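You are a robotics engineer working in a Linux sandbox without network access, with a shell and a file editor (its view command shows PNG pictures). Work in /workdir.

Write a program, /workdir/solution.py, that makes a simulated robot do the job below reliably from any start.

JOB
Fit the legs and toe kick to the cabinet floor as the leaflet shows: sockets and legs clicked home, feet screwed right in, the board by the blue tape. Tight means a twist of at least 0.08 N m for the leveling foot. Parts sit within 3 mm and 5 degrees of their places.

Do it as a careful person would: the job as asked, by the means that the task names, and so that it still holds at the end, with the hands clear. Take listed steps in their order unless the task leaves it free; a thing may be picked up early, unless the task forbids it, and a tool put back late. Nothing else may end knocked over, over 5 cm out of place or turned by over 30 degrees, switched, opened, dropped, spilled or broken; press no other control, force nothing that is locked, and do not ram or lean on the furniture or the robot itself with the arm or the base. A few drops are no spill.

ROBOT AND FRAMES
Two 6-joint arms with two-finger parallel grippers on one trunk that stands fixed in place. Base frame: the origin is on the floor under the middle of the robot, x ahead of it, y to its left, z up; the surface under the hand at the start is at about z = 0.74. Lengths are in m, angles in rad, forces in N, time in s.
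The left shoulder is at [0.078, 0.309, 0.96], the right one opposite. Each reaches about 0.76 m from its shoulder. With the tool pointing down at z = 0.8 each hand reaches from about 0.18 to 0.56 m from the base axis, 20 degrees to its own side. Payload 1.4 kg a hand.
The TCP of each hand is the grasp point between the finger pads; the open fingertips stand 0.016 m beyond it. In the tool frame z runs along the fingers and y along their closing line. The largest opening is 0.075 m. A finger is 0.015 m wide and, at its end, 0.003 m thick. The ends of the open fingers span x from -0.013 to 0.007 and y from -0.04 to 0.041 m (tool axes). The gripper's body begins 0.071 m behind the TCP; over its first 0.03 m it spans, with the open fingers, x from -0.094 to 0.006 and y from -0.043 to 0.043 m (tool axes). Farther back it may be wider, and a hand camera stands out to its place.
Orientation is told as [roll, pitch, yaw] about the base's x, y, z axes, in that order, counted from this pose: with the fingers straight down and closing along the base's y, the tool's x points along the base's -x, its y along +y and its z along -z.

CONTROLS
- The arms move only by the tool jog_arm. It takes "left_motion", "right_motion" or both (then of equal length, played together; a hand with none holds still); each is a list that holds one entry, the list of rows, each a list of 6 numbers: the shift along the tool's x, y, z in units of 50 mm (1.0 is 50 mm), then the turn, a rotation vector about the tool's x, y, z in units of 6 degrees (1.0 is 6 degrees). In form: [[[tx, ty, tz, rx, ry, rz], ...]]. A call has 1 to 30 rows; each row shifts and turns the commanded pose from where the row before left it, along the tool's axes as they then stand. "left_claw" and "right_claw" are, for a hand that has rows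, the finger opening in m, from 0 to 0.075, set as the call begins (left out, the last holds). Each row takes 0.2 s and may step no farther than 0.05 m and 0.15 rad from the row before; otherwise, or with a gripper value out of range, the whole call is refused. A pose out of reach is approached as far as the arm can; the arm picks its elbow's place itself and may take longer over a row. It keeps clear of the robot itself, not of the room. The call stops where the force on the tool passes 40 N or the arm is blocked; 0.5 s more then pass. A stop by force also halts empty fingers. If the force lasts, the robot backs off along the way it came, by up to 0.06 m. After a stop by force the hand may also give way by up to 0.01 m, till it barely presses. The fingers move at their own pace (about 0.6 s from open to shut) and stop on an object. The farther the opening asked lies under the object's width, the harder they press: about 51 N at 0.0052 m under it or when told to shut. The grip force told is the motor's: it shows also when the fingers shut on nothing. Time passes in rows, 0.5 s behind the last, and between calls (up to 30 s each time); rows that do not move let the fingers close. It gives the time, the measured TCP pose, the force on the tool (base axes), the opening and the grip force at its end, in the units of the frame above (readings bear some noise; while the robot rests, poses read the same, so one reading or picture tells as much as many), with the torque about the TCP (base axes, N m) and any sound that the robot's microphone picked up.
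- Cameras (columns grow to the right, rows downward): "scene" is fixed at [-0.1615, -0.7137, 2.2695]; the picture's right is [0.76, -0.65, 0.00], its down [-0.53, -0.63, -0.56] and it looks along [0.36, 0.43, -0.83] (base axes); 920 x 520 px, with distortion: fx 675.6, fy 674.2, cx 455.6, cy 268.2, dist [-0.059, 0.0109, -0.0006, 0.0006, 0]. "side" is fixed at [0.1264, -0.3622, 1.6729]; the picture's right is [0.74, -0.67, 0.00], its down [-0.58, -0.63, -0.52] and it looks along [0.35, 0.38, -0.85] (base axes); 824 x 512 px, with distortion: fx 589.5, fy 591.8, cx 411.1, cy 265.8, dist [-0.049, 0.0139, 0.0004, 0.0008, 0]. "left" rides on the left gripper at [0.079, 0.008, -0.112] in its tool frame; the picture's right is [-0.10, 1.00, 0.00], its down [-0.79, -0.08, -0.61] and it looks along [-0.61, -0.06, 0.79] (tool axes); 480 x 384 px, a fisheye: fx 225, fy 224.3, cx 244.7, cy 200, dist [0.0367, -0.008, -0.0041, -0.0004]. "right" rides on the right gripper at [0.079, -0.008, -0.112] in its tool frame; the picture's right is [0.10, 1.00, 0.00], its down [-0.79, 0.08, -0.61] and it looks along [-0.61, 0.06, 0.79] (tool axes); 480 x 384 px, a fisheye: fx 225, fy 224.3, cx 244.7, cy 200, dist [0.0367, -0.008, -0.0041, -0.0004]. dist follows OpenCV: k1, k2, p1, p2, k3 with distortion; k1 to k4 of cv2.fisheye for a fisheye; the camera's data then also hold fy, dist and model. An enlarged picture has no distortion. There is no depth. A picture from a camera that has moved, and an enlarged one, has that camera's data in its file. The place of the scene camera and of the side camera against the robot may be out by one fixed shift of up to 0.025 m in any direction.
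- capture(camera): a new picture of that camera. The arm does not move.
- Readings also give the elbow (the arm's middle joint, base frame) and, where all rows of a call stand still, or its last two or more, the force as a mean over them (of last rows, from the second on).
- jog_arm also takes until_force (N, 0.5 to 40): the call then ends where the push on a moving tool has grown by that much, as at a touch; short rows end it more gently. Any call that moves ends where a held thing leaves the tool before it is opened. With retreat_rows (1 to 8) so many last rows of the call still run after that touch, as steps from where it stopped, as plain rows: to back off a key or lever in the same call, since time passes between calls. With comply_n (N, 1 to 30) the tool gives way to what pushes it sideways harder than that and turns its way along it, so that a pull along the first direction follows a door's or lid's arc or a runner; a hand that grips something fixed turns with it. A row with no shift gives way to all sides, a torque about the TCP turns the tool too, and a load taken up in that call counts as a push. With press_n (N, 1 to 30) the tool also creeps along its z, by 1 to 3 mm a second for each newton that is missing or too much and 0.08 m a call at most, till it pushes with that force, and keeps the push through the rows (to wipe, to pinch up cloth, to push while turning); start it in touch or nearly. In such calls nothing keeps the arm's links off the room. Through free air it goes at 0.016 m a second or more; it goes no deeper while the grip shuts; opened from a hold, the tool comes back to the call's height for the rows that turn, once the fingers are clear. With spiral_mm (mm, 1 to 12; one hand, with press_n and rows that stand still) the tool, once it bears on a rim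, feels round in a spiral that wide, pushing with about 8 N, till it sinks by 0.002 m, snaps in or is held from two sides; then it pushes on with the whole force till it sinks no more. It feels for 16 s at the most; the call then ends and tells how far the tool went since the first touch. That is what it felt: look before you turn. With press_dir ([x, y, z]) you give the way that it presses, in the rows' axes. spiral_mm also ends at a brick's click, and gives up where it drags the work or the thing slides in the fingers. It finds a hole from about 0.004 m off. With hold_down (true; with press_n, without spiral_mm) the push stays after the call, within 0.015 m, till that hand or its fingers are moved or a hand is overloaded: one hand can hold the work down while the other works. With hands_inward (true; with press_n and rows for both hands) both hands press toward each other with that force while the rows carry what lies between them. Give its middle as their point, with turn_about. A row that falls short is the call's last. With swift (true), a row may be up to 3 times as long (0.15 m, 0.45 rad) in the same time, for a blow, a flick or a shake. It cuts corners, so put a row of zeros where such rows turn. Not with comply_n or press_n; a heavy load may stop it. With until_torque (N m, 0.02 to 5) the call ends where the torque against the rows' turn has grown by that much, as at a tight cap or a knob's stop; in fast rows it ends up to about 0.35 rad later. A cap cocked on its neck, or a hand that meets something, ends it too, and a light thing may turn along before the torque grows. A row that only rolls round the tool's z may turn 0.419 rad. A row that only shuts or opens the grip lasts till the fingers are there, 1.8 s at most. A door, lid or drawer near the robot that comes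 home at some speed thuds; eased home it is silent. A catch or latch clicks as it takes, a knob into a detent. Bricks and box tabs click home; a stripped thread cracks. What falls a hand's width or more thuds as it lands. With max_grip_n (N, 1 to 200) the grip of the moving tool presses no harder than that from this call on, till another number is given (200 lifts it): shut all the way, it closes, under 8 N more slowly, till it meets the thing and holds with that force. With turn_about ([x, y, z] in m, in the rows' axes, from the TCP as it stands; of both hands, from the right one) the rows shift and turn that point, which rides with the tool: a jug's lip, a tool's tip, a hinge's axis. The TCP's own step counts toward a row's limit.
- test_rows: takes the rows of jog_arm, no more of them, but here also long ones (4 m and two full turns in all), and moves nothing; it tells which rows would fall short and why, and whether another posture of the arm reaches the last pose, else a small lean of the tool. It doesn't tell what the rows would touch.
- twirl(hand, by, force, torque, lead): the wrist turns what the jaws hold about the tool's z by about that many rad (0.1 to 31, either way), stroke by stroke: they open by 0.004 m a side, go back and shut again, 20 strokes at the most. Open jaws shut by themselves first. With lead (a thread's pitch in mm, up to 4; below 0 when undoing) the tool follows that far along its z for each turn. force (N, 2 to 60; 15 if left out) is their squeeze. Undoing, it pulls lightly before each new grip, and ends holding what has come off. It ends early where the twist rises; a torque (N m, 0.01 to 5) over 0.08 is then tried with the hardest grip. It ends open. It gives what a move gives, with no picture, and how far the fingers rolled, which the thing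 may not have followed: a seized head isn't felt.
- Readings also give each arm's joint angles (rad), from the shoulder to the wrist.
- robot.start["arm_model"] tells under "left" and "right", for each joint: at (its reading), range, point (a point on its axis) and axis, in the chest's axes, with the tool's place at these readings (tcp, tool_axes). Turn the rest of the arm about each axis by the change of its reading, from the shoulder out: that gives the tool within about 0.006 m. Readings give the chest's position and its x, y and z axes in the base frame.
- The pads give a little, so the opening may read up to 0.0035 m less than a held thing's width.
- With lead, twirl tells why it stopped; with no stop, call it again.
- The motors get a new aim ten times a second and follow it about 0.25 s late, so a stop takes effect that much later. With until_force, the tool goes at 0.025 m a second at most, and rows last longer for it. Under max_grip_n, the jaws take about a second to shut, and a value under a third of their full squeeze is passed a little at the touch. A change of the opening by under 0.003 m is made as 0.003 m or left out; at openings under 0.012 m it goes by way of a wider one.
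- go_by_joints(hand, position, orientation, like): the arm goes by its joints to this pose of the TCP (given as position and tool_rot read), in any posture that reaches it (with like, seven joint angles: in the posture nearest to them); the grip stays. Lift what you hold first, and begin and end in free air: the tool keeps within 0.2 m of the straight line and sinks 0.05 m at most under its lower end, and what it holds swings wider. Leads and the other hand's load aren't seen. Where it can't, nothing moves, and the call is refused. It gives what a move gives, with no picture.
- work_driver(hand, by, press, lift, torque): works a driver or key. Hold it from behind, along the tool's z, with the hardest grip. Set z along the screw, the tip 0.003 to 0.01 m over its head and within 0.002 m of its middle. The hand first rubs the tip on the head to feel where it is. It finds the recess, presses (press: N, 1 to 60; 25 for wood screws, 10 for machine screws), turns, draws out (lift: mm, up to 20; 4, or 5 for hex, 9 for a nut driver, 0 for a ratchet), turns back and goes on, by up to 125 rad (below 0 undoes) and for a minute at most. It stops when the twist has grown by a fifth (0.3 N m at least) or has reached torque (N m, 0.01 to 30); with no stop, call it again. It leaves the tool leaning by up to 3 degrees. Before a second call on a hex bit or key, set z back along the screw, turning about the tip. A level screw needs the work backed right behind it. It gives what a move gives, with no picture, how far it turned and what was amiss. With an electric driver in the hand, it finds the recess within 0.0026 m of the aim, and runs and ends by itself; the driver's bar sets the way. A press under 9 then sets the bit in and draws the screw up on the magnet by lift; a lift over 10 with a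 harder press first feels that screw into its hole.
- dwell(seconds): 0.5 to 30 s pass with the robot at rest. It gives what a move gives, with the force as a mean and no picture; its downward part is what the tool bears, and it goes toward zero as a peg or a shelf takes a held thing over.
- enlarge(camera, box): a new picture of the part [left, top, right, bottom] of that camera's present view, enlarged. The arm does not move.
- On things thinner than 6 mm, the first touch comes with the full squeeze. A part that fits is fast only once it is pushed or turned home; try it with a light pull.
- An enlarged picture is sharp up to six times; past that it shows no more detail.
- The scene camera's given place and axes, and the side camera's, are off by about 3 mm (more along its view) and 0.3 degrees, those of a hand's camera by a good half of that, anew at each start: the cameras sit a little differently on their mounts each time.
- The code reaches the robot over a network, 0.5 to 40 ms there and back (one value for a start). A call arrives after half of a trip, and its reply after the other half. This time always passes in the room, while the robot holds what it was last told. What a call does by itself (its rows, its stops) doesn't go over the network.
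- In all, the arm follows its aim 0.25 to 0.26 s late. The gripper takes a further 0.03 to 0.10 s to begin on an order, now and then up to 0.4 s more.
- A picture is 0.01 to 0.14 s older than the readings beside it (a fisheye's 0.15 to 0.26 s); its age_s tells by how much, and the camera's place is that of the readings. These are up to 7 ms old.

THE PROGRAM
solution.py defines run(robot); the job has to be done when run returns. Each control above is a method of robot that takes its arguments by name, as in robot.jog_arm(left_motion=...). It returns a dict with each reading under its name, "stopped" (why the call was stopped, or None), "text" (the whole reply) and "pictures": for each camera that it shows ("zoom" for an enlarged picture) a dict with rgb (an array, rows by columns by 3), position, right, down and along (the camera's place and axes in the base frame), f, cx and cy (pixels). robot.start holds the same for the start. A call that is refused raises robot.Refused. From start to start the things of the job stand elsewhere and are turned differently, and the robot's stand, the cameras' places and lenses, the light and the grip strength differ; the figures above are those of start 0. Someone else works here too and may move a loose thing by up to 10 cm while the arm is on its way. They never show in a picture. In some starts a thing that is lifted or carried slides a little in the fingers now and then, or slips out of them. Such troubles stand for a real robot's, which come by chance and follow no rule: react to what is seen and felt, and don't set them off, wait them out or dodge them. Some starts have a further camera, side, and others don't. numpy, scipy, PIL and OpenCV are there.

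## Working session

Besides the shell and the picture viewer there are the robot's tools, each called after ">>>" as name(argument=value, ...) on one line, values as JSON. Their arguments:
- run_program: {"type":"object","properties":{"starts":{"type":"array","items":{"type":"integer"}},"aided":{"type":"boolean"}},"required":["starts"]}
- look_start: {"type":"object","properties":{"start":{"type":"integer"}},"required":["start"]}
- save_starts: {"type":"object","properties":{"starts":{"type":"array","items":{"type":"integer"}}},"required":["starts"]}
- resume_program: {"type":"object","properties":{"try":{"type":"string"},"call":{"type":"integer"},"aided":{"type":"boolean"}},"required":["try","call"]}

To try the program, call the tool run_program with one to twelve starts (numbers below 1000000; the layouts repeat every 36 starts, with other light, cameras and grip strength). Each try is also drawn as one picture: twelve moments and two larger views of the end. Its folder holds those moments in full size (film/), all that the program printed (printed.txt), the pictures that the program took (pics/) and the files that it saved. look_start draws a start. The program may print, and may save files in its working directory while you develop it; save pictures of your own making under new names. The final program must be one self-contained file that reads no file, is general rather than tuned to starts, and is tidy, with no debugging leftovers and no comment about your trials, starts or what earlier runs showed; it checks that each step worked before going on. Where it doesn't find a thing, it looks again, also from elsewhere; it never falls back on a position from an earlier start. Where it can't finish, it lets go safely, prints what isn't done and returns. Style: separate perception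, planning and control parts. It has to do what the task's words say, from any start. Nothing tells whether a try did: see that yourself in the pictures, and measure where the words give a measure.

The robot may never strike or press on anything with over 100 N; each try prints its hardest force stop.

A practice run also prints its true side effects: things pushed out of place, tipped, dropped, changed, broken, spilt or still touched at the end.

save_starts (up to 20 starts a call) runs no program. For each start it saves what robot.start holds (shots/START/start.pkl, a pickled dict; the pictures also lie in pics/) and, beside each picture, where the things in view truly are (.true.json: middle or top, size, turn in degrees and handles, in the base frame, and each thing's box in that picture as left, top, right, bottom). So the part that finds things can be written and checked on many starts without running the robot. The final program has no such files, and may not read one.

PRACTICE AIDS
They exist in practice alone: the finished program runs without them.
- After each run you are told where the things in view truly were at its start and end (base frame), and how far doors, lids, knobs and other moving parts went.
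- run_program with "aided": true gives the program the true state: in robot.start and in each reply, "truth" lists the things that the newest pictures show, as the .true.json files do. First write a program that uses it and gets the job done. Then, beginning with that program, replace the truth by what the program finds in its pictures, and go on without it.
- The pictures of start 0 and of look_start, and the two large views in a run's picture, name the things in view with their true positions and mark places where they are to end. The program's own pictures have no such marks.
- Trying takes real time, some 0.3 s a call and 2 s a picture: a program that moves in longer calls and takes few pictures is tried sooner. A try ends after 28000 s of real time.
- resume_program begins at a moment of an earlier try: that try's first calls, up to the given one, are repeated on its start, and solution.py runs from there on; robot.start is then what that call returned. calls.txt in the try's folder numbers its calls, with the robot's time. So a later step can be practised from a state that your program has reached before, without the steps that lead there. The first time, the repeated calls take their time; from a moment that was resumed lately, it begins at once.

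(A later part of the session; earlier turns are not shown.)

```bash
cd /workdir && cat src/f_fit.py
```

```text
DIP = 7 * MM  # fine moves end with this much of a descent
FULL_TURN = 2 * np.pi * THREAD_LENGTH / THREAD_PITCH  # takes a foot to the end of its thread
FREE_RUN, SURELY_TIGHT = FULL_TURN - 45 * DEG, FULL_TURN + 90 * DEG
TIGHT = 0.08  # N m
RUNNING_PUSH, TIGHTENING_PUSH = 5.0, 13.0  # these raise the friction of the socket, against which a foot is turned


class Fitter:
    """The hands' skills. Each checks its result and raises Setback if that is amiss."""

    def __init__(self, world, planner, scout):
        self.world, self.planner, self.scout = world, planner, scout

    # ---------------------------------------------------------------- taking and leaving

    def over(self, arm, tool, thing):
        """The tool's pose, raised until the fingertips clear the top of the thing."""
        top = apply(thing.pose, thing.shape.corners)[:, 2].max()
        return self.planner.above(arm, tool, max(HOVER, top + 28 * MM - tool[2, 3]))

    def close_in(self, arm, thing, grasp, opening, measure):
        """Bring the open fingers round a thing, measuring it anew on the way. They stay over whatever their tips touch."""
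        planned, raised = thing.middle, 0.0
        self.scout.go(arm, arm.linkage.read_joints(self.over(arm, thing.pose @ grasp, thing)), opening)
        for count in range(7):
            measure(count > 0)
            goal = shift(0, 0, raised) @ thing.pose @ grasp
            if np.linalg.norm(thing.middle - planned) > 25 * MM or arm.linkage.slack(arm.linkage.read_joints(goal)) < -0.05:
                raise Setback(f"the {thing.shape.name} is not where the hand can take it")
            if np.linalg.norm(place_of(goal) - place_of(arm.pose)) < (1.5 + 0.3 * count) * MM:
                break
            stopped = arm.steer(goal, 6 * MM, DIP, until_force=10)
            short = arm.pose[2, 3] - goal[2, 3]
            if stopped or short > 2.5 * MM and arm.read_pose[2, 3] - arm.aim[2, 3] > 4.5 * MM:
                raised += max(short, 0) + 1 * MM
                if raised > 7.5 * MM:
                    raise Setback(f"something is in the fingers' way to the {thing.shape.name}")
        arm.tare()

    def seize(self, move):
        """Close the fingers on a loose thing; returns the opening with which they came."""
        arm, thing = move.arm, move.thing
        opening = self.planner.roomy_costs(arm, (thing.pose @ move.grasp)[None], move.width, HOVER, [thing])[1][0]
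        self.close_in(arm, thing, move.grasp, opening, lambda again: self.scout.sight(arm, thing, again))
        arm.grip()
        self.world.loose.remove(thing)
        arm.load = Load(thing, inverse(arm.pose) @ thing.pose, move.width)
        arm.load.seat[1, 3] -= apply(arm.load.seat, thing.shape.middle)[1]
        return opening

    def take(self, move):
        arm, thing, opening = move.arm, move.thing, self.seize(move)
        if not arm.holds(move.width) or arm.steer(self.planner.above(arm, arm.pose, HOVER), 8 * MM, until_force=14):
            self.world.lose(thing)
            self.let_go(arm, opening)
            raise Setback(f"the {thing.shape.name} did not come up with the hand")
        self.check_hold(arm)
        if not self.scout.sight_load(arm, 0.0):
            raise Setback(f"the {thing.shape.name} in the hand can't be made out")
        aside = np.clip(apply(arm.load.seat, thing.shape.middle)[1], -2 * MM, 2 * MM)
        arm.linkage.errors[12] -= aside / 2
        arm.load.seat[1, 3] -= aside / 2

    @staticmethod
    def check_hold(arm):
        if not arm.holds(arm.load.width):
            raise Setback(f"the {arm.load.thing.shape.name} slipped out of the hand")

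    def let_go(self, arm, opening):
        """Open the fingers and lift them clear of what they held."""
        thing = arm.load.thing
        arm.relax()
        thing.pose, arm.load = arm.pose @ arm.load.seat, None
        arm.play([], claw=opening, rest=4)
        arm.steer(self.over(arm, arm.pose, thing), step=8 * MM)

    def carry(self, arm, goal, rise, pressed=False):
        """Bring the load over its goal; returns the goal as spun for the arm, and the opening to let go with."""
        goal, opening = self.planner.spin_for(arm, goal, rise, pressed)
        self.scout.go(arm, arm.linkage.read_joints(shift(0, 0, rise) @ goal @ inverse(arm.load.seat)))
        self.check_hold(arm)
        return goal, opening

    def set_down(self, arm, goal):
        """Stand or lay the load on the panel."""
        thing = arm.load.thing
        goal, opening = self.carry(arm, goal, 22 * MM)
        seen_level = inverse(self.world.panel.pose)
        goal = self.scout.sight_panel(arm, arm.view()).pose @ seen_level @ goal
        if thing.shape is not BOARD:
            self.scout.sight_load(arm, 0.2)
        goal = spun_like(goal, thing.pose) if thing.shape.round else goal
        for height in (9 * MM, 5 * MM):
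            arm.steer(shift(0, 0, height) @ goal @ inverse(arm.load.seat), 6 * MM, DIP)
        arm.tare()
        arm.steer(shift(0, 0, -2.5 * MM) @ goal @ inverse(arm.load.seat), step=1.5 * MM, until_force=3.5)
        self.let_go(arm, opening)
        self.world.loose.append(thing)
        if thing.shape is not BOARD:
            self.scout.sight(arm, thing)

    def back_off(self, arm):
        """Lift a hand out from among the parts."""
        arm.relax()
        if self.planner.clearance(arm, arm.joints[None], arm.width, load=arm.load)[0] < 15 * MM:
            if not arm.load and 5 * MM < arm.width < 60 * MM:
                arm.play([], claw=arm.width + 12 * MM, rest=4)
            arm.steer(self.planner.above(arm, arm.pose, 45 * MM), step=6 * MM, until_force=20)

    def put_aside(self, arm):
        """Set the load down wherever the hand can."""
        self.set_down(arm, self.planner.resting_place(arm))

    def lower_and_let_go(self, arm):
        """As a last resort, lower the load straight down until it rests on something, and leave it there."""
        arm.tare()
        bottom = apply(arm.pose @ arm.load.seat, arm.load.thing.shape.corners)[:, 2].min()
        arm.steer(shift(0, 0, TABLE_Z - bottom) @ arm.pose, step=2 * MM, until_force=4)
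        self.let_go(arm, opening_for(arm.load.width))

    def drag(self, thing, arm, tool, draw, push, measure):
        """Hook a thing with the shut fingertips and draw it along under a push."""
        hook = inverse(thing.pose) @ tool
        self.scout.go(arm, arm.linkage.read_joints(self.planner.above(arm, tool, 25 * MM)), 0.0)
        for height in (14 * MM, 9 * MM):
            measure()
            arm.steer(self.planner.above(arm, thing.pose @ hook, height), step=6 * MM, until_force=8)
        arm.tare()
        arm.steer(thing.pose @ hook, step=1.5 * MM, until_force=3)
        shares = np.linspace(0, 1, 12)[:, None]
        arm.bear(shift(*(shares * draw).T) @ arm.pose, np.minimum(4 * shares, 1) * push, FINGERTIP, [arm.lag] * len(shares), until_force=22)
        arm.relax()
        arm.steer(self.planner.above(arm, shift(*-6 * MM * unit(draw)) @ arm.pose, 40 * MM), step=6 * MM)

    def rake(self, thing, arm, tool, draw):
        """Draw a part nearer that is too far to grasp."""
        self.drag(thing, arm, shift(0, 0, -4 * MM) @ tool, draw, 1.5 * unit(draw) - 2 * UP, lambda: self.scout.sight(arm, thing))
        thing.pose = shift(*draw) @ thing.pose
        self.world.lose(thing)

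    def pull_panel(self, arm, tool, draw):
        """Draw the panel a little nearer by its far edge."""
        panel = self.world.panel
        self.drag(panel, arm, tool, draw + 7 * MM * unit(draw), 6 * unit(draw) - 2.5 * UP, lambda: self.scout.sight_panel(arm, arm.view()))
        self.world.move_panel(shift(*draw) @ panel.pose)
        self.scout.check_panel()

    # ---------------------------------------------------------------- putting parts in

    def line_up(self, arm, gauge):
        """Steer the load to just over the mouth of its place, as the gauge shows it; returns its home."""
        load, shape = arm.load, arm.load.thing.shape
        for count in range(10):
            self.check_hold(arm)
            home = gauge()
            home = spun_like(home, load.thing.pose) if shape.round else home
            misses = apply(inverse(home) @ load.thing.pose, TIPS.get(shape, np.zeros((1, 3))))
            misses[:, :2] -= TIPS.get(shape, np.zeros((1, 3)))[:, :2]
            gap, aside = misses[:, 2].min() - DEPTH[shape], np.linalg.norm(misses[:, :2], axis=1).max()
            askew = np.linalg.norm(rotation_vector(load.thing.pose @ inverse(home)))
            near = (0.45 + 0.2 * count + 0.8 * (shape is BOARD)) * MM
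            if count and gap < 8 * MM and aside < near and askew < (1.2 + 0.2 * count) * DEG:
                break
            if askew > 5 * DEG and np.isinf(self.planner.pose_costs(arm, (home @ inverse(load.seat))[None], load.width, 0, reserve=0)[0]):
                raise Setback(f"the {shape.name} has shifted in the hand")
            wanted = home @ shift(0, 0, DEPTH[shape] + (4.5 if count else 6.5) * MM)
            if askew < 0.7 * DEG and shape is not BOARD:
                wanted[:3, :3] = load.thing.pose[:3, :3]
            arm.steer(wanted @ inverse(load.seat), 4 * MM, DIP, until_force=9)
        return home

    def slide_in(self, arm, gauge, rest=0.0):
        """Slide the load into the mouth of its place and on toward its rest height.

        Returns the plunge and its depth at which the load is to rest, or None twice if the load does not enter.
        """
        load, shape = arm.load, arm.load.thing.shape
        for _ in range(2):
            home = self.line_up(arm, gauge)
            height = apply(inverse(home) @ load.thing.pose, TIPS.get(shape, np.zeros((1, 3))))[:, 2].mean()
            plunge, mouth = Plunge(arm, place_of(load.seat) * (shape is not BOARD), -home[:3, 2]), height - DEPTH[shape]
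            plunge.go(mouth + 8 * MM)
            if plunge.depth < mouth + 5 * MM:
                plunge.wiggle(5, 2.5 * MM)
                plunge.go(mouth + 9 * MM)
            self.check_hold(arm)
            if plunge.depth > mouth + 5 * MM:
                plunge.go(height - rest + 1 * MM, until_force=7)
                return plunge, height - rest
            plunge.go(mouth - 9 * MM)
        return None, None

    @staticmethod
    def press_home(plunge, force, done):
        """Press until done; in between, let the hand give way to whatever wedges the load."""
        for attempt in range(3):
            if not done():
                if attempt:
                    plunge.arm.relax()
                    plunge.start = shift(*-plunge.depth * plunge.down) @ plunge.arm.pose
                    plunge.wiggle(min(force, 12), 1.5 * MM)
                plunge.press(force + 3 * attempt, done)

    def present(self, arm, hole):
        """Bring the load over its place and see how it now sits in the hand; returns the opening to let go with.

        A leg is measured on the way, over the bare panel, for its end is lost against a dark socket.
        """
        shape = arm.load.thing.shape
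        home, rise = self.world.home(shape, hole), DEPTH[shape] + 18 * MM
        if shape is LEG:
            inward = 70 * MM * unit((place_of(self.world.panel.pose) - place_of(home)) * [1, 1, 0])
            goal = self.planner.spin_for(arm, home, rise, True)[0]
            joints = arm.linkage.read_joints(shift(*inward + rise * UP) @ goal @ inverse(arm.load.seat))
            if arm.linkage.slack(joints) > SLACK / 2:
                self.scout.go(arm, joints)
                self.check_hold(arm)
                self.scout.sight_load(arm, 0.18)
        opening = self.carry(arm, home, rise, shape in CLICKING)[1]
        if shape is not LEG:
            self.scout.sight_load(arm, 0.22)
        return opening

    def insert(self, arm, hole, lean):
        """Slide the load into its place and press it home; what takes it may lean by so many degrees."""
        shape, clicks = arm.load.thing.shape, arm.clicks
        rest = THREAD_LENGTH if shape is FOOT else 0.0
        for _ in range(2):
            opening = self.present(arm, hole)
            plunge, bottom = self.slide_in(arm, lambda: self.scout.gauge(arm, hole, lean), rest)
            if plunge:
                break
        else:
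            raise Setback(f"the {shape.name} would not go into its place")
        if shape in CLICKING:
            self.press_home(plunge, 32, lambda: arm.clicks > clicks)
        else:
            plunge.press(5)
            self.press_home(plunge, 7, lambda: plunge.depth > bottom - 2 * MM)
        unheard = shape in CLICKING and arm.clicks <= clicks
        self.leave(arm, hole, opening, rest, -np.inf if unheard else 3.5 * MM, arm.clicks > clicks)

    def press_again(self, move, hole):
        """Grip a part that stands in its place without having clicked, and press it home."""
        arm, opening = move.arm, self.seize(move)
        self.check_hold(arm)
        clicks = arm.clicks
        self.press_home(Plunge(arm, place_of(arm.load.seat)), 32, lambda: arm.clicks > clicks)
        self.leave(arm, hole, opening, 0.0, (3.5 if arm.clicks > clicks else 1.5) * MM, arm.clicks > clicks)

    def leave(self, arm, hole, opening, rest, tolerance, clicked):
        """Let go of a part in its place, and see that it stands within the tolerance of its rest height."""
        thing, shape, home = arm.load.thing, arm.load.thing.shape, clicked
        self.let_go(arm, opening)
        thing.pose = self.world.home(shape, hole) @ shift(0, 0, rest)
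        self.world.fitted[shape, hole] = thing
        try:
            height = self.scout.height_of_fitted(arm, shape, hole, rise=2.5 if clicked else 5)
            home = clicked if height is None else height < rest + tolerance
        finally:
            if not home:
                self.world.unfit(shape, hole)
        if not home:
            raise Setback(f"the {shape.name} did not go right home")

    # ---------------------------------------------------------------- the board

    def take_board(self, move, pinch):
        """Pinch the board, let it swing into line with the fingers as it rises out of its stand, and only then grip it hard.

        From above the board shows poorly, so the hand finds its way by the panel.
        """
        arm, board = move.arm, move.thing
        local = inverse(self.world.panel.pose) @ board.pose

        def measure(again):
            self.scout.match_panel(arm, arm.view())
            board.pose = self.world.panel.pose @ local

        self.close_in(arm, board, pinch, BOARD_OPENING, measure)
        way, inward = [arm.pose], -self.world.panel.pose[:3, 1]
        arm.grip(30)
        self.world.loose.remove(board)
        arm.load = Load(board, inverse(move.grasp), move.width)
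        for rise in np.arange(0, 97, 6) * MM:
            if rise < 40 * MM or arm.width > move.width + 1 * MM:
                way.append(self.planner.above(arm, shift(*0.6 * max(rise - 30 * MM, 0) * inward) @ way[0], rise))
                arm.steer(way[-1], step=3 * MM, rest=1)
        arm.grip()
        if arm.width > move.width + 3 * MM:
            any(arm.steer(pose, step=3 * MM, until_force=6) for pose in way[::-1])
            self.let_go(arm, BOARD_OPENING)
            raise Setback("the board did not come out of its stand")
        self.check_hold(arm)
        if abs(move.grasp[0, 3]) > 20 * MM:  # off its middle, the board may have tipped in the fingers
            self.scout.gauge_held_board(arm, self.scout.watch_board(arm), tip=6)

    def insert_board(self, arm):
        """Slide the board down into both channels; it arrives with its foot swung away from the legs."""
        lean = self.planner.board_lean(arm)
        self.carry(arm, self.world.home(BOARD, None) @ lean @ shift(0, 9 * MM, 0) @ turn("x", 7 * DEG), DEPTH[BOARD] + 25 * MM)
        nudge = Nudge(arm)
        watcher = self.scout.watch_board(arm)
        plunge, bottom = self.slide_in(arm, lambda: self.scout.gauge_held_board(arm, watcher) @ lean)
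        if not plunge:
            raise Setback("the board would not go into the clips")
        plunge.press(8)
        self.press_home(plunge, 14, lambda: plunge.depth > bottom - 1.5 * MM)
        arm.relax()
        self.leave_board(nudge, watcher)

    def stand_board(self, nudge, watcher, tilt, back, push):
        """Centre the board in its channels and stand it on their floors.

        A clip has play on its socket, and tips over under the board unless its ring has been drawn out against the socket.
        """
        arm = nudge.arm
        arm.steer(shift(0, 0, 3 * MM) @ arm.pose, step=2 * MM)
        home = self.scout.gauge_held_board(arm, watcher)
        nudge.to(home @ shift(0, 0, 2.5 * MM))
        nudge.to(home @ shift(0, 1.6 * MM, 2.5 * MM), 2.5 * home[:3, 1])
        nudge.rest()
        drawn = inverse(home) @ arm.pose @ arm.load.seat
        goal = home @ shift(0, drawn[1, 3] - back * MM, 0) @ turn("z", yaw_of(drawn)) @ turn("x", -tilt * DEG)
        for height in (2 * MM, 1 * MM):
            nudge.to(shift(0, 0, height) @ goal)
        nudge.to(shift(0, 0, -0.5 * MM) @ goal, -push * UP)
        nudge.rest(-3 * UP)

    def regrip_board(self, arm, load):
        arm.steer(self.world.home(BOARD, None) @ inverse(load.seat), step=2 * MM)
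        arm.grip(18)
        arm.grip()
        arm.load = load
        self.check_hold(arm)

    def leave_board(self, nudge, watcher):
        """Stand the board up and let go of it; grip it again for as long as it then leans."""
        arm, load = nudge.arm, nudge.arm.load
        for count in range(12):
            if count:
                self.regrip_board(arm, load)
            with suppress(Setback):
                self.stand_board(nudge, watcher, 0.5, 0, 5)
            arm.play([], claw=LEAVING_OPENING, rest=10)
            arm.load = None
            with suppress(Setback):
                miss = self.scout.gauge_left_board(load.thing, [watcher, arm])
                if miss is not None and np.linalg.norm(miss[:3]) < 2.8 * MM and np.linalg.norm(miss[3:]) < 3.5 * DEG:
                    break
        self.world.fitted[BOARD, None] = load.thing
        arm.steer(self.over(arm, arm.pose, load.thing), step=6 * MM)

    # ---------------------------------------------------------------- screwing

    def foot_height(self, arm, hole):
        height = self.scout.height_of_fitted(arm, FOOT, hole)
        if height is None:
            raise Setback("the foot to be screwed in can't be made out")
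        return height

    def stroke(self, crank, hole, steps, push):
        def counted():
            for step in steps:
                self.world.turned[hole] += step
                yield step

        crank.stroke(counted(), push)

    def watch_crank(self, crank, hole):
        """Check that the open hand is still round the foot's home, and that the foot sinks as it should."""
        height = self.foot_height(crank.arm, hole)
        if np.linalg.norm(crank.miss(self.world.home(FOOT, hole))[:2]) > 4 * MM:
            raise Setback("the hand has strayed from the foot")
        if abs(height - crank.height) > 3.2 * MM:
            self.world.turned[hole] = np.clip(FULL_TURN * (1 - (height - 1 * MM) / THREAD_LENGTH), 0, FREE_RUN)
            self.world.tight.discard(hole)
            raise Setback("the foot does not follow its thread")

    def screw(self, hole):
        """Screw a foot in until it is tight."""
        foot, turned = self.world.fitted[FOOT, hole], self.world.turned
        height = THREAD_LENGTH * max(1 - turned[hole] / FULL_TURN, 0)
        foot.pose = self.world.home(FOOT, hole) @ shift(0, 0, THREAD_LENGTH / 2)
        arm, grasp, sweep = self.planner.stroke(foot)
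        foot.pose = self.world.home(FOOT, hole) @ shift(0, 0, height)
        self.close_in(arm, foot, grasp, opening_for(FOOT_WIDTH), lambda again: self.foot_height(arm, hole))
        crank = Crank(arm, self.world.home(FOOT, hole), grasp, sweep, height)
        crank.rehearse(lambda: self.scout.sight_panel(arm, arm.view()) and self.world.home(FOOT, hole))
        while turned[hole] < FREE_RUN - 1 * DEG:
            self.stroke(crank, hole, [min(sweep, FREE_RUN - turned[hole])], RUNNING_PUSH)
            self.watch_crank(crank, hole)
        (self.tighten_with_clip if hole in CLIP_HOLES else self.tighten)(crank, hole)
        self.watch_crank(crank, hole)
        self.world.screwed.add(hole)
        arm.steer(self.over(arm, arm.pose, foot), 8 * MM)

    def tighten(self, crank, hole):
        """Turn a foot on past the end of its thread, where its leg turns along, and press harder until the twist is enough."""
        push = TIGHTENING_PUSH
        while hole not in self.world.tight:
            if push > 2 * TIGHTENING_PUSH:
                raise Setback("the foot does not come tight")
            self.stroke(crank, hole, np.array([0.8, 0.1, 0.1]) * crank.sweep, push)
            if self.world.turned[hole] > SURELY_TIGHT:
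                push += 4
                if crank.added_twist > TIGHT:
                    self.world.tight.add(hole)

    def tighten_with_clip(self, crank, hole):
        """Turn a foot on in small steps until it is tight, while the other hand's camera watches the clip on its leg.

        A clip that is taken past its home is taken on round, for turning back would loosen the foot.
        """
        channel, span, world = apply(self.world.home(CLIP, hole), CLIP_CHANNEL.middle), 24 * DEG, self.world
        seen = []  # the clip's turn, and the foot's

        def next_step():
            """How far to turn on; None if the clip is hidden where it matters."""
            yaw = self.scout.clip_turn(watcher, hole)
            if yaw is None:
                far = hole in world.tight and seen and seen[-1][0] % (2 * np.pi) + seen[-1][1] - world.turned[hole] > 2 * span
                return span if far else None
            seen.append((yaw, world.turned[hole]))
            yaws = np.array(seen)[:, 0]
            followed = wrap(np.median(yaws[:5]) - yaws[-2:])
            if followed.min() > 2.5 * DEG or crank.added_twist > TIGHT * (1.2 if followed[-1] > 1 * DEG else 1.8):
                world.tight.add(hole)
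            if hole not in world.tight:
                return (0.2 if followed[-1] > 2.5 * DEG else 1.5 if followed[-1] > 1 * DEG else 3.2) * DEG
            left = yaw % (2 * np.pi)
            return 0.0 if abs(yaw) < 4.5 * DEG else max(left - 14 * DEG, 0.7 * left)

        def steps():
            room = span
            while room > 1 * DEG and (step := next_step()):
                yield min(room, step)
                room -= step

        for first in np.array([0, 0.5, 1, 0.25, 0.75]) * (crank.sweep - span):
            crank.swing(first + span)
            swept = crank.arm.body()
            crank.swing(first)
            watcher = self.scout.post_watcher(crank.arm, channel, 0.38, 50 * DEG, swept)
            for _ in range(25):
                step = next_step()
                if step == 0:
                    return
                if step is None:
                    break
                self.stroke(crank, hole, steps(), TIGHTENING_PUSH)
        raise Setback("the clip does not come round to its place")
```

```bash
cd /workdir && sed -n 330,471p src/a_base.py && cat src/g_job.py
```

```text
    def support(self, spot):
        """Height of the surface under a spot."""
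        local = apply(inverse(level(self.panel.pose, PANEL_Z)), np.r_[spot[:2], PANEL_Z])
        return PANEL_Z if PANEL.distance(local) < 1e-6 else TABLE_Z


# The hand in its tool frame, in millimetres: a finger's outline as x, z and thickness, and the body.
FINGER = np.array([(-6, 16, 3), (7, 16, 3), (7, -10, 8), (-28, -10, 8), (-50, -35, 19), (7, -50, 26), (-70, -47, 26),
                   (-95, -55, 26), (-95, -72, 26), (7, -72, 26)]) * MM
HAND_BODY = Solid((-95, 9), (-50, 50), (-125, -66))
FINGER_BALLS = np.array([(-4.5, 14.5, 1.5), (5.5, 14.5, 1.5), (4.5, 5, 2.5), (-12, 5, 2.5), (3.5, -7, 3.5), (-21, -7, 3.5),
                         (1, -20, 6), (-14, -20, 6), (-29, -20, 6), (-3, -36, 10), (-21, -36, 10), (-38, -36, 10),
                         (-5, -55, 12), (-27, -55, 12), (-50, -55, 12), (-70, -58, 11), (-87, -62, 8)]) * MM
BODY_BALLS = np.array([(x, y, -78, 14) for x in (-6, -31, -56, -81) for y in (-31, 0, 31)] + [
    (-44, 0, -110, 34), (-44, 0, -140, 34), (-44, 0, -170, 42), (-84, 0, -101, 16), (10, 0, -126, 12), (35, 0, -126, 12),
    (60, 0, -126, 12), (88, 4, -123, 16), (88, -4, -123, 16)]) * MM
HAND = Shape("hand", [HAND_BODY, Solid((-40, 9), (-18, 18), (-66, 16)), Solid((-85, 105), (-30, 30), (-170, -100))], spacing=99)
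LINK = Shape("link", [Solid((-42, 42), (-42, 42), (-42, 42))], spacing=99)
WIDEST = 0.075
FINGERTIP = np.array([0, 0, 16]) * MM


def hand_balls(opening):
    """Rows of x, y, z and radius that fill out the hand."""
    x, z, radius = FINGER_BALLS.T
    return np.vstack([np.c_[x, side * (opening / 2 + radius), z, radius] for side in (-1, 1)] + [BODY_BALLS])


class Linkage:
    """An arm's geometry, and how its true joints and camera differ from those that are read."""

    SHOULDER_Z, SHOULDER_OUT, UPPER, LOWER, BEND, WRIST = 0.96, 0.02, 0.264, 0.25224, 0.24017, 0.0741
    TOOL = np.array([0.0439, 0.0, 0.1663])
    LOW = np.array([-2.583, -1.536, BEND + 0.12, -1.536, 0.035, -2.059])
    HIGH = np.array([3.019, 2.059, 2.97, 1.536, 3.107, 2.059])
    FOLD = np.array([0, -0.49, 1, -0.51, 0, 0])  # bends the elbow so that the hand draws straight in
    # Radians by which each joint gives under a newton metre: in its motor, and in its link, where no reading shows it.
    MOTOR_GIVE = 1 / np.array([400, 350, 350, 13, 13, 13])
    MOST_GIVE = 0.33  # the robot takes a wrist that gives more than this for blocked
    LINK_GIVE = np.array([1, 1, 1, 0, 0, 0]) / 1000
    # Expected size of the errors: joint zeros, sag of two joints, a shift of the whole, the camera's mount.
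    ERROR_SIZE = np.r_[np.array([0.7, 0.8, 0.8, 4, 3, 3.5, 0.6, 0.6]) * DEG, np.array([25, 15, 12, 1.7, 1.7, 1.7]) * MM, [0.17 * DEG] * 3]
    USUAL = np.array([0.3, 0.6, 1.75, 0.8, np.pi / 2, 0.3])  # in such a posture they nearly cancel at the fingers

    def __init__(self, side):
        self.sense = {"left": -1, "right": 1}[side]
        self.base = np.array([0.06, -0.3 * self.sense, self.SHOULDER_Z])
        self.errors = np.zeros(len(self.ERROR_SIZE))

    def joint_places(self, joints):
        """Elbow, wrist, and the joint that carries the hand."""
        yaw, upper, elbow, wrist = np.moveaxis(joints, -1, 0)[:4]
        slope = np.stack([upper, upper + elbow - self.BEND, upper + elbow + wrist], -1)
        lengths = np.array([self.UPPER, self.LOWER, self.WRIST])
        out, up = self.SHOULDER_OUT + np.cumsum(lengths * np.sin(slope), -1), np.cumsum(lengths * np.cos(slope), -1)
        yaw = self.sense * yaw[..., None]
        return self.base + np.stack([out * np.cos(yaw), out * np.sin(yaw), up], -1)

    def forward(self, joints):
        yaw, upper, elbow, wrist, swing, roll = np.moveaxis(joints, -1, 0)
        pose = (turn("z", self.sense * yaw) @ turn("y", upper + elbow + wrist - np.pi)
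                @ turn("x", self.sense * (np.pi / 2 - swing)) @ turn("z", -self.sense * roll) @ FINGERS_DOWN)
        pose[..., :3, 3] = self.joint_places(joints)[..., 2, :] + pose[..., :3, :3] @ self.TOOL
        return pose

    def backward(self, pose):
        """Joint angles for a tool pose; past its reach the elbow's angle goes below its range."""
        centre = place_of(pose) - pose[..., :3, :3] @ self.TOOL - self.base
        yaw = np.arctan2(centre[..., 1], centre[..., 0])
        local = turn("z", -yaw) @ pose @ FINGERS_DOWN
        slope = np.arctan2(local[..., 0, 2], local[..., 2, 2]) + np.pi
        out = np.hypot(centre[..., 0], centre[..., 1]) - self.SHOULDER_OUT - self.WRIST * np.sin(slope)
        up = centre[..., 2] - self.WRIST * np.cos(slope)
        cosine = (out ** 2 + up ** 2 - self.UPPER ** 2 - self.LOWER ** 2) / (2 * self.UPPER * self.LOWER)
        bend = np.arccos(np.clip(cosine, -1, 1)) - np.maximum(cosine - 1, 0)
        upper = np.arctan2(out, up) - np.arctan2(self.LOWER * np.sin(bend), self.UPPER + self.LOWER * np.cos(bend))
        swing = np.pi / 2 + self.sense * np.arcsin(np.clip(local[..., 1, 2], -1, 1))
        roll = -self.sense * np.arctan2(local[..., 1, 0], local[..., 1, 1])
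        return np.stack([self.sense * yaw, upper, bend + self.BEND, slope - upper - bend - self.BEND, swing, roll], -1)

    def jacobian(self, joints):
        """Columns of the tool's twist for a unit turn of each joint."""
        return twist_between(self.forward(joints), self.forward(joints + 1e-5 * np.eye(6))).T / 1e-5

    def within_reach(self, pose):
        """The pose, or else the nearest one that the joints' ranges allow."""
        joints = self.backward(pose)
        if self.slack(joints) > 0:
            return pose
        low = self.low(joints)
        fit = least_squares(lambda angles: twist_between(self.forward(angles), pose) * [1, 1, 1, 0.2, 0.2, 0.2],
                            np.clip(joints, low + 0.01, self.HIGH - 0.01), bounds=(low, self.HIGH), max_nfev=20)
        return self.forward(fit.x)

    def torques(self, joints, push, point):
        """The joints' torques with which the hand pushes so at a point of its tool frame."""
        poses = self.true_pose(joints[..., None, :] + 1e-5 * np.eye(7, 6))
        places = place_of(poses) + np.einsum("...jab,...b->...ja", poses[..., :3, :3], point)
        return (places[..., :6, :] - places[..., 6:, :]) @ push / 1e-5

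    def room(self, joints, senses):
        """How far each joint's aim may lead in that sense."""
        return np.minimum(np.where(senses > 0, self.HIGH - joints, joints - self.LOW) - 0.01, self.MOST_GIVE)

    def joint_error(self, joints):
        error = np.zeros(joints.shape) + self.errors[:6]
        forearm = np.sin(joints[..., 1] + joints[..., 2] - self.BEND)
        error[..., 1] += self.errors[6] * (np.sin(joints[..., 1]) + 0.6 * forearm)
        error[..., 2] += self.errors[7] * forearm
        return error

    def straightest(self, joints):
        """The elbow's bend at which the arm reaches farthest: the greater its errors that way, the sooner it falls short."""
        outward = unit(self.joint_places(joints)[..., 1, :] - self.base)
        return np.sqrt(np.abs(outward @ self.errors[8:11]) / 0.135)[..., None]

    def true_pose(self, joints):
        """Where the tool is when the joints read so."""
        bend = joints[..., 2:3] - self.BEND
        fold = np.sqrt(bend ** 2 + self.straightest(joints) ** 4 / (bend ** 2 + 0.05)) - np.abs(bend)
        return shift(*self.errors[8:11]) @ self.forward(joints + self.joint_error(joints) + fold * self.FOLD)

    def read_joints(self, pose):
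        """What the joints read when the tool is truly there."""
        joints = self.backward(shift(*-self.errors[8:11]) @ pose)
        joints = joints - self.joint_error(joints)
        folded = joints[..., 2:3] - self.BEND
        half = (np.maximum(folded, 0) ** 2 + 0.05) / 2
        bend = np.sqrt(np.maximum(half + np.sqrt(np.maximum(half ** 2 - self.straightest(joints) ** 4, 0)) - 0.05, 0))
        return joints + np.minimum(bend - folded, 0) * self.FOLD

    def camera_pose(self, joints, mount):
        return self.true_pose(joints) @ moved(mount, self.errors[11:])

    def low(self, joints):
        """The lower ends of the joints' useful ranges near that posture."""
        return np.maximum(self.LOW, np.where(self.FOLD == 1, self.BEND + self.straightest(joints), -np.inf))

    def slack(self, joints):
        """How far the nearest joint is from the end of its range."""
        return np.minimum(joints - self.low(joints), self.HIGH - joints).min(-1)


# ======================================================================================
# The job
# ======================================================================================


class Job:
    """Takes the leaflet's steps in their order, and goes on after a setback."""

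    TRIES = 8

    def __init__(self, robot):
        self.world = World()
        self.arms = [Arm(robot, side) for side in ("left", "right")]
        self.planner = Planner(self.world, self.arms)
        self.scout = Scout(self.world, self.arms, self.planner)
        self.fitter = Fitter(self.world, self.planner, self.scout)

    @property
    def holder(self):
        return next((arm for arm in self.arms if arm.load), None)

    # ---------------------------------------------------------------- the steps

    def prepare(self, attempt):
        self.scout.learn_arms()
        self.scout.survey()

    def make_room(self, attempt):
        """Draw the panel nearer where its far side is at the end of the arms' reach."""
        pull = None if attempt else self.planner.panel_pull()
        if pull:
            self.fitter.pull_panel(*pull)

    def bring(self, shape, hole, attempt):
        """Make one move toward having a part of that shape in its place."""
        if self.world.last_seen is not None or not self.world.at_hand(shape):
            self.scout.look_into(shape, hole)
            self.scout.find_missing()
        for thing in self.world.at_hand(shape):
            self.scout.learn_ends(thing)
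        things = [thing for thing in self.world.at_hand(shape) if thing.ends_known]
        if not things:
            raise Setback(f"no {shape.name} is at hand")
        self.world.move_panel(level(self.world.panel.pose, PANEL_Z))
        home = self.world.home(shape, hole)
        in_place = [thing for thing in things if np.linalg.norm((thing.middle - place_of(home))[:2]) < 30 * MM]
        on_panel = [thing for thing in things if self.world.support(thing.middle) == PANEL_Z]
        moves = (self.planner.next_move(choice, home, attempt) for choice in (in_place, on_panel, things) if choice)
        move = next(filter(None, moves), None)
        if move is None:
            self.fitter.rake(*self.planner.rake(things))
        elif move.final and shape in CLICKING and attempt % 3 < 2 and move.thing.sunk_into(home):
            self.fitter.press_again(move, hole)
        else:
            self.fitter.take(move)
            if move.final:
                self.fitter.insert(move.arm, hole, 1.2 if attempt or shape is FOOT else 0.5)
            else:
                self.fitter.set_down(move.arm, move.goal)

    def fit(self, shape, hole, attempt):
        for _ in range(8):
            if (shape, hole) not in self.world.fitted:
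                self.bring(shape, hole, attempt)
        if (shape, hole) not in self.world.fitted:
            raise Setback(f"no {shape.name} could be brought to its place")
        if shape is FOOT:
            self.fitter.screw(hole)

    def fit_board(self, attempt):
        """Take the board and put it in; one that is in hand from an earlier try is taken anew only now and then."""
        if attempt % 4 == 3 and self.holder:
            self.fitter.put_aside(self.holder)
        if not self.holder:
            move, pinch = self.planner.board_move(self.scout.find_board(), self.world.home(BOARD, None))
            self.fitter.take_board(move, pinch)
        self.fitter.insert_board(self.holder)

    # ---------------------------------------------------------------- their order

    def undone(self):
        """The parts that are not yet home, in the leaflet's order; within one kind, the far places come first."""
        def reach(hole):
            return min(np.linalg.norm(place_of(self.world.home(BOARD, hole)) - arm.linkage.base) for arm in self.arms)

        return [(shape, hole) for shape, holes in PLACES.items()
                for hole in (sorted(holes, key=reach, reverse=True) if self.world.panel else holes)
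                if (shape, hole) not in self.world.fitted or shape is FOOT and hole not in self.world.screwed]

    def recover(self):
        """Free the hands after a setback, and find again what has gone astray."""
        for arm in self.arms:
            if arm.load and arm.width < arm.load.width and not arm.holds(arm.load.width):
                self.world.last_seen, arm.load = place_of(arm.pose), None
            self.fitter.back_off(arm)
            if arm.stalls > 2 and not arm.load:
                arm.unwind(PARKED)
        if self.world.panel:
            self.scout.check_panel()
        for arm in self.arms:
            if arm.load and arm.load.thing.shape is not BOARD:
                self.fitter.put_aside(arm)

    def persist(self, step, *args):
        """Try a step until it works; returns whether it did."""
        for attempt in range(self.TRIES):
            try:
                if attempt:
                    self.recover()
                step(*args, attempt)
                return True
            except (Setback, ValueError) as setback:
                print(f"Setback: {setback}.")
        return False

    def work(self):
        for _ in range(2 * len(self.undone())):
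            if any(arm.pops for arm in self.arms):
                self.persist(lambda attempt: self.scout.check_clicked())
            if not self.undone():
                return
            shape, hole = self.undone()[0]
            if not (self.persist(self.fit_board) if shape is BOARD else self.persist(self.fit, shape, hole)):
                return

    def withdraw(self, attempt):
        """Bring the hands clear of the work, after setting down what they hold."""
        for arm in self.arms:
            if arm.load:
                self.fitter.back_off(arm)
                self.fitter.put_aside(arm)
            self.fitter.back_off(arm)
            self.scout.park(arm)

    def give_up(self):
        for arm in self.arms:
            with suppress(Setback):
                if arm.load:
                    self.fitter.lower_and_let_go(arm)
                self.fitter.back_off(arm)

    def report(self):
        for shape, hole in self.undone():
            print(f"Not done: the {shape.name}" + (f" at the {hole} hole." if hole else "."))
        if not self.undone():
            print("Done: the sockets, clips, legs, feet and the board are fitted.")


def run(robot):
    job = Job(robot)
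    if job.persist(job.prepare) and job.persist(job.make_room):
        job.work()
    if not job.persist(job.withdraw):
        job.give_up()
    job.report()
```

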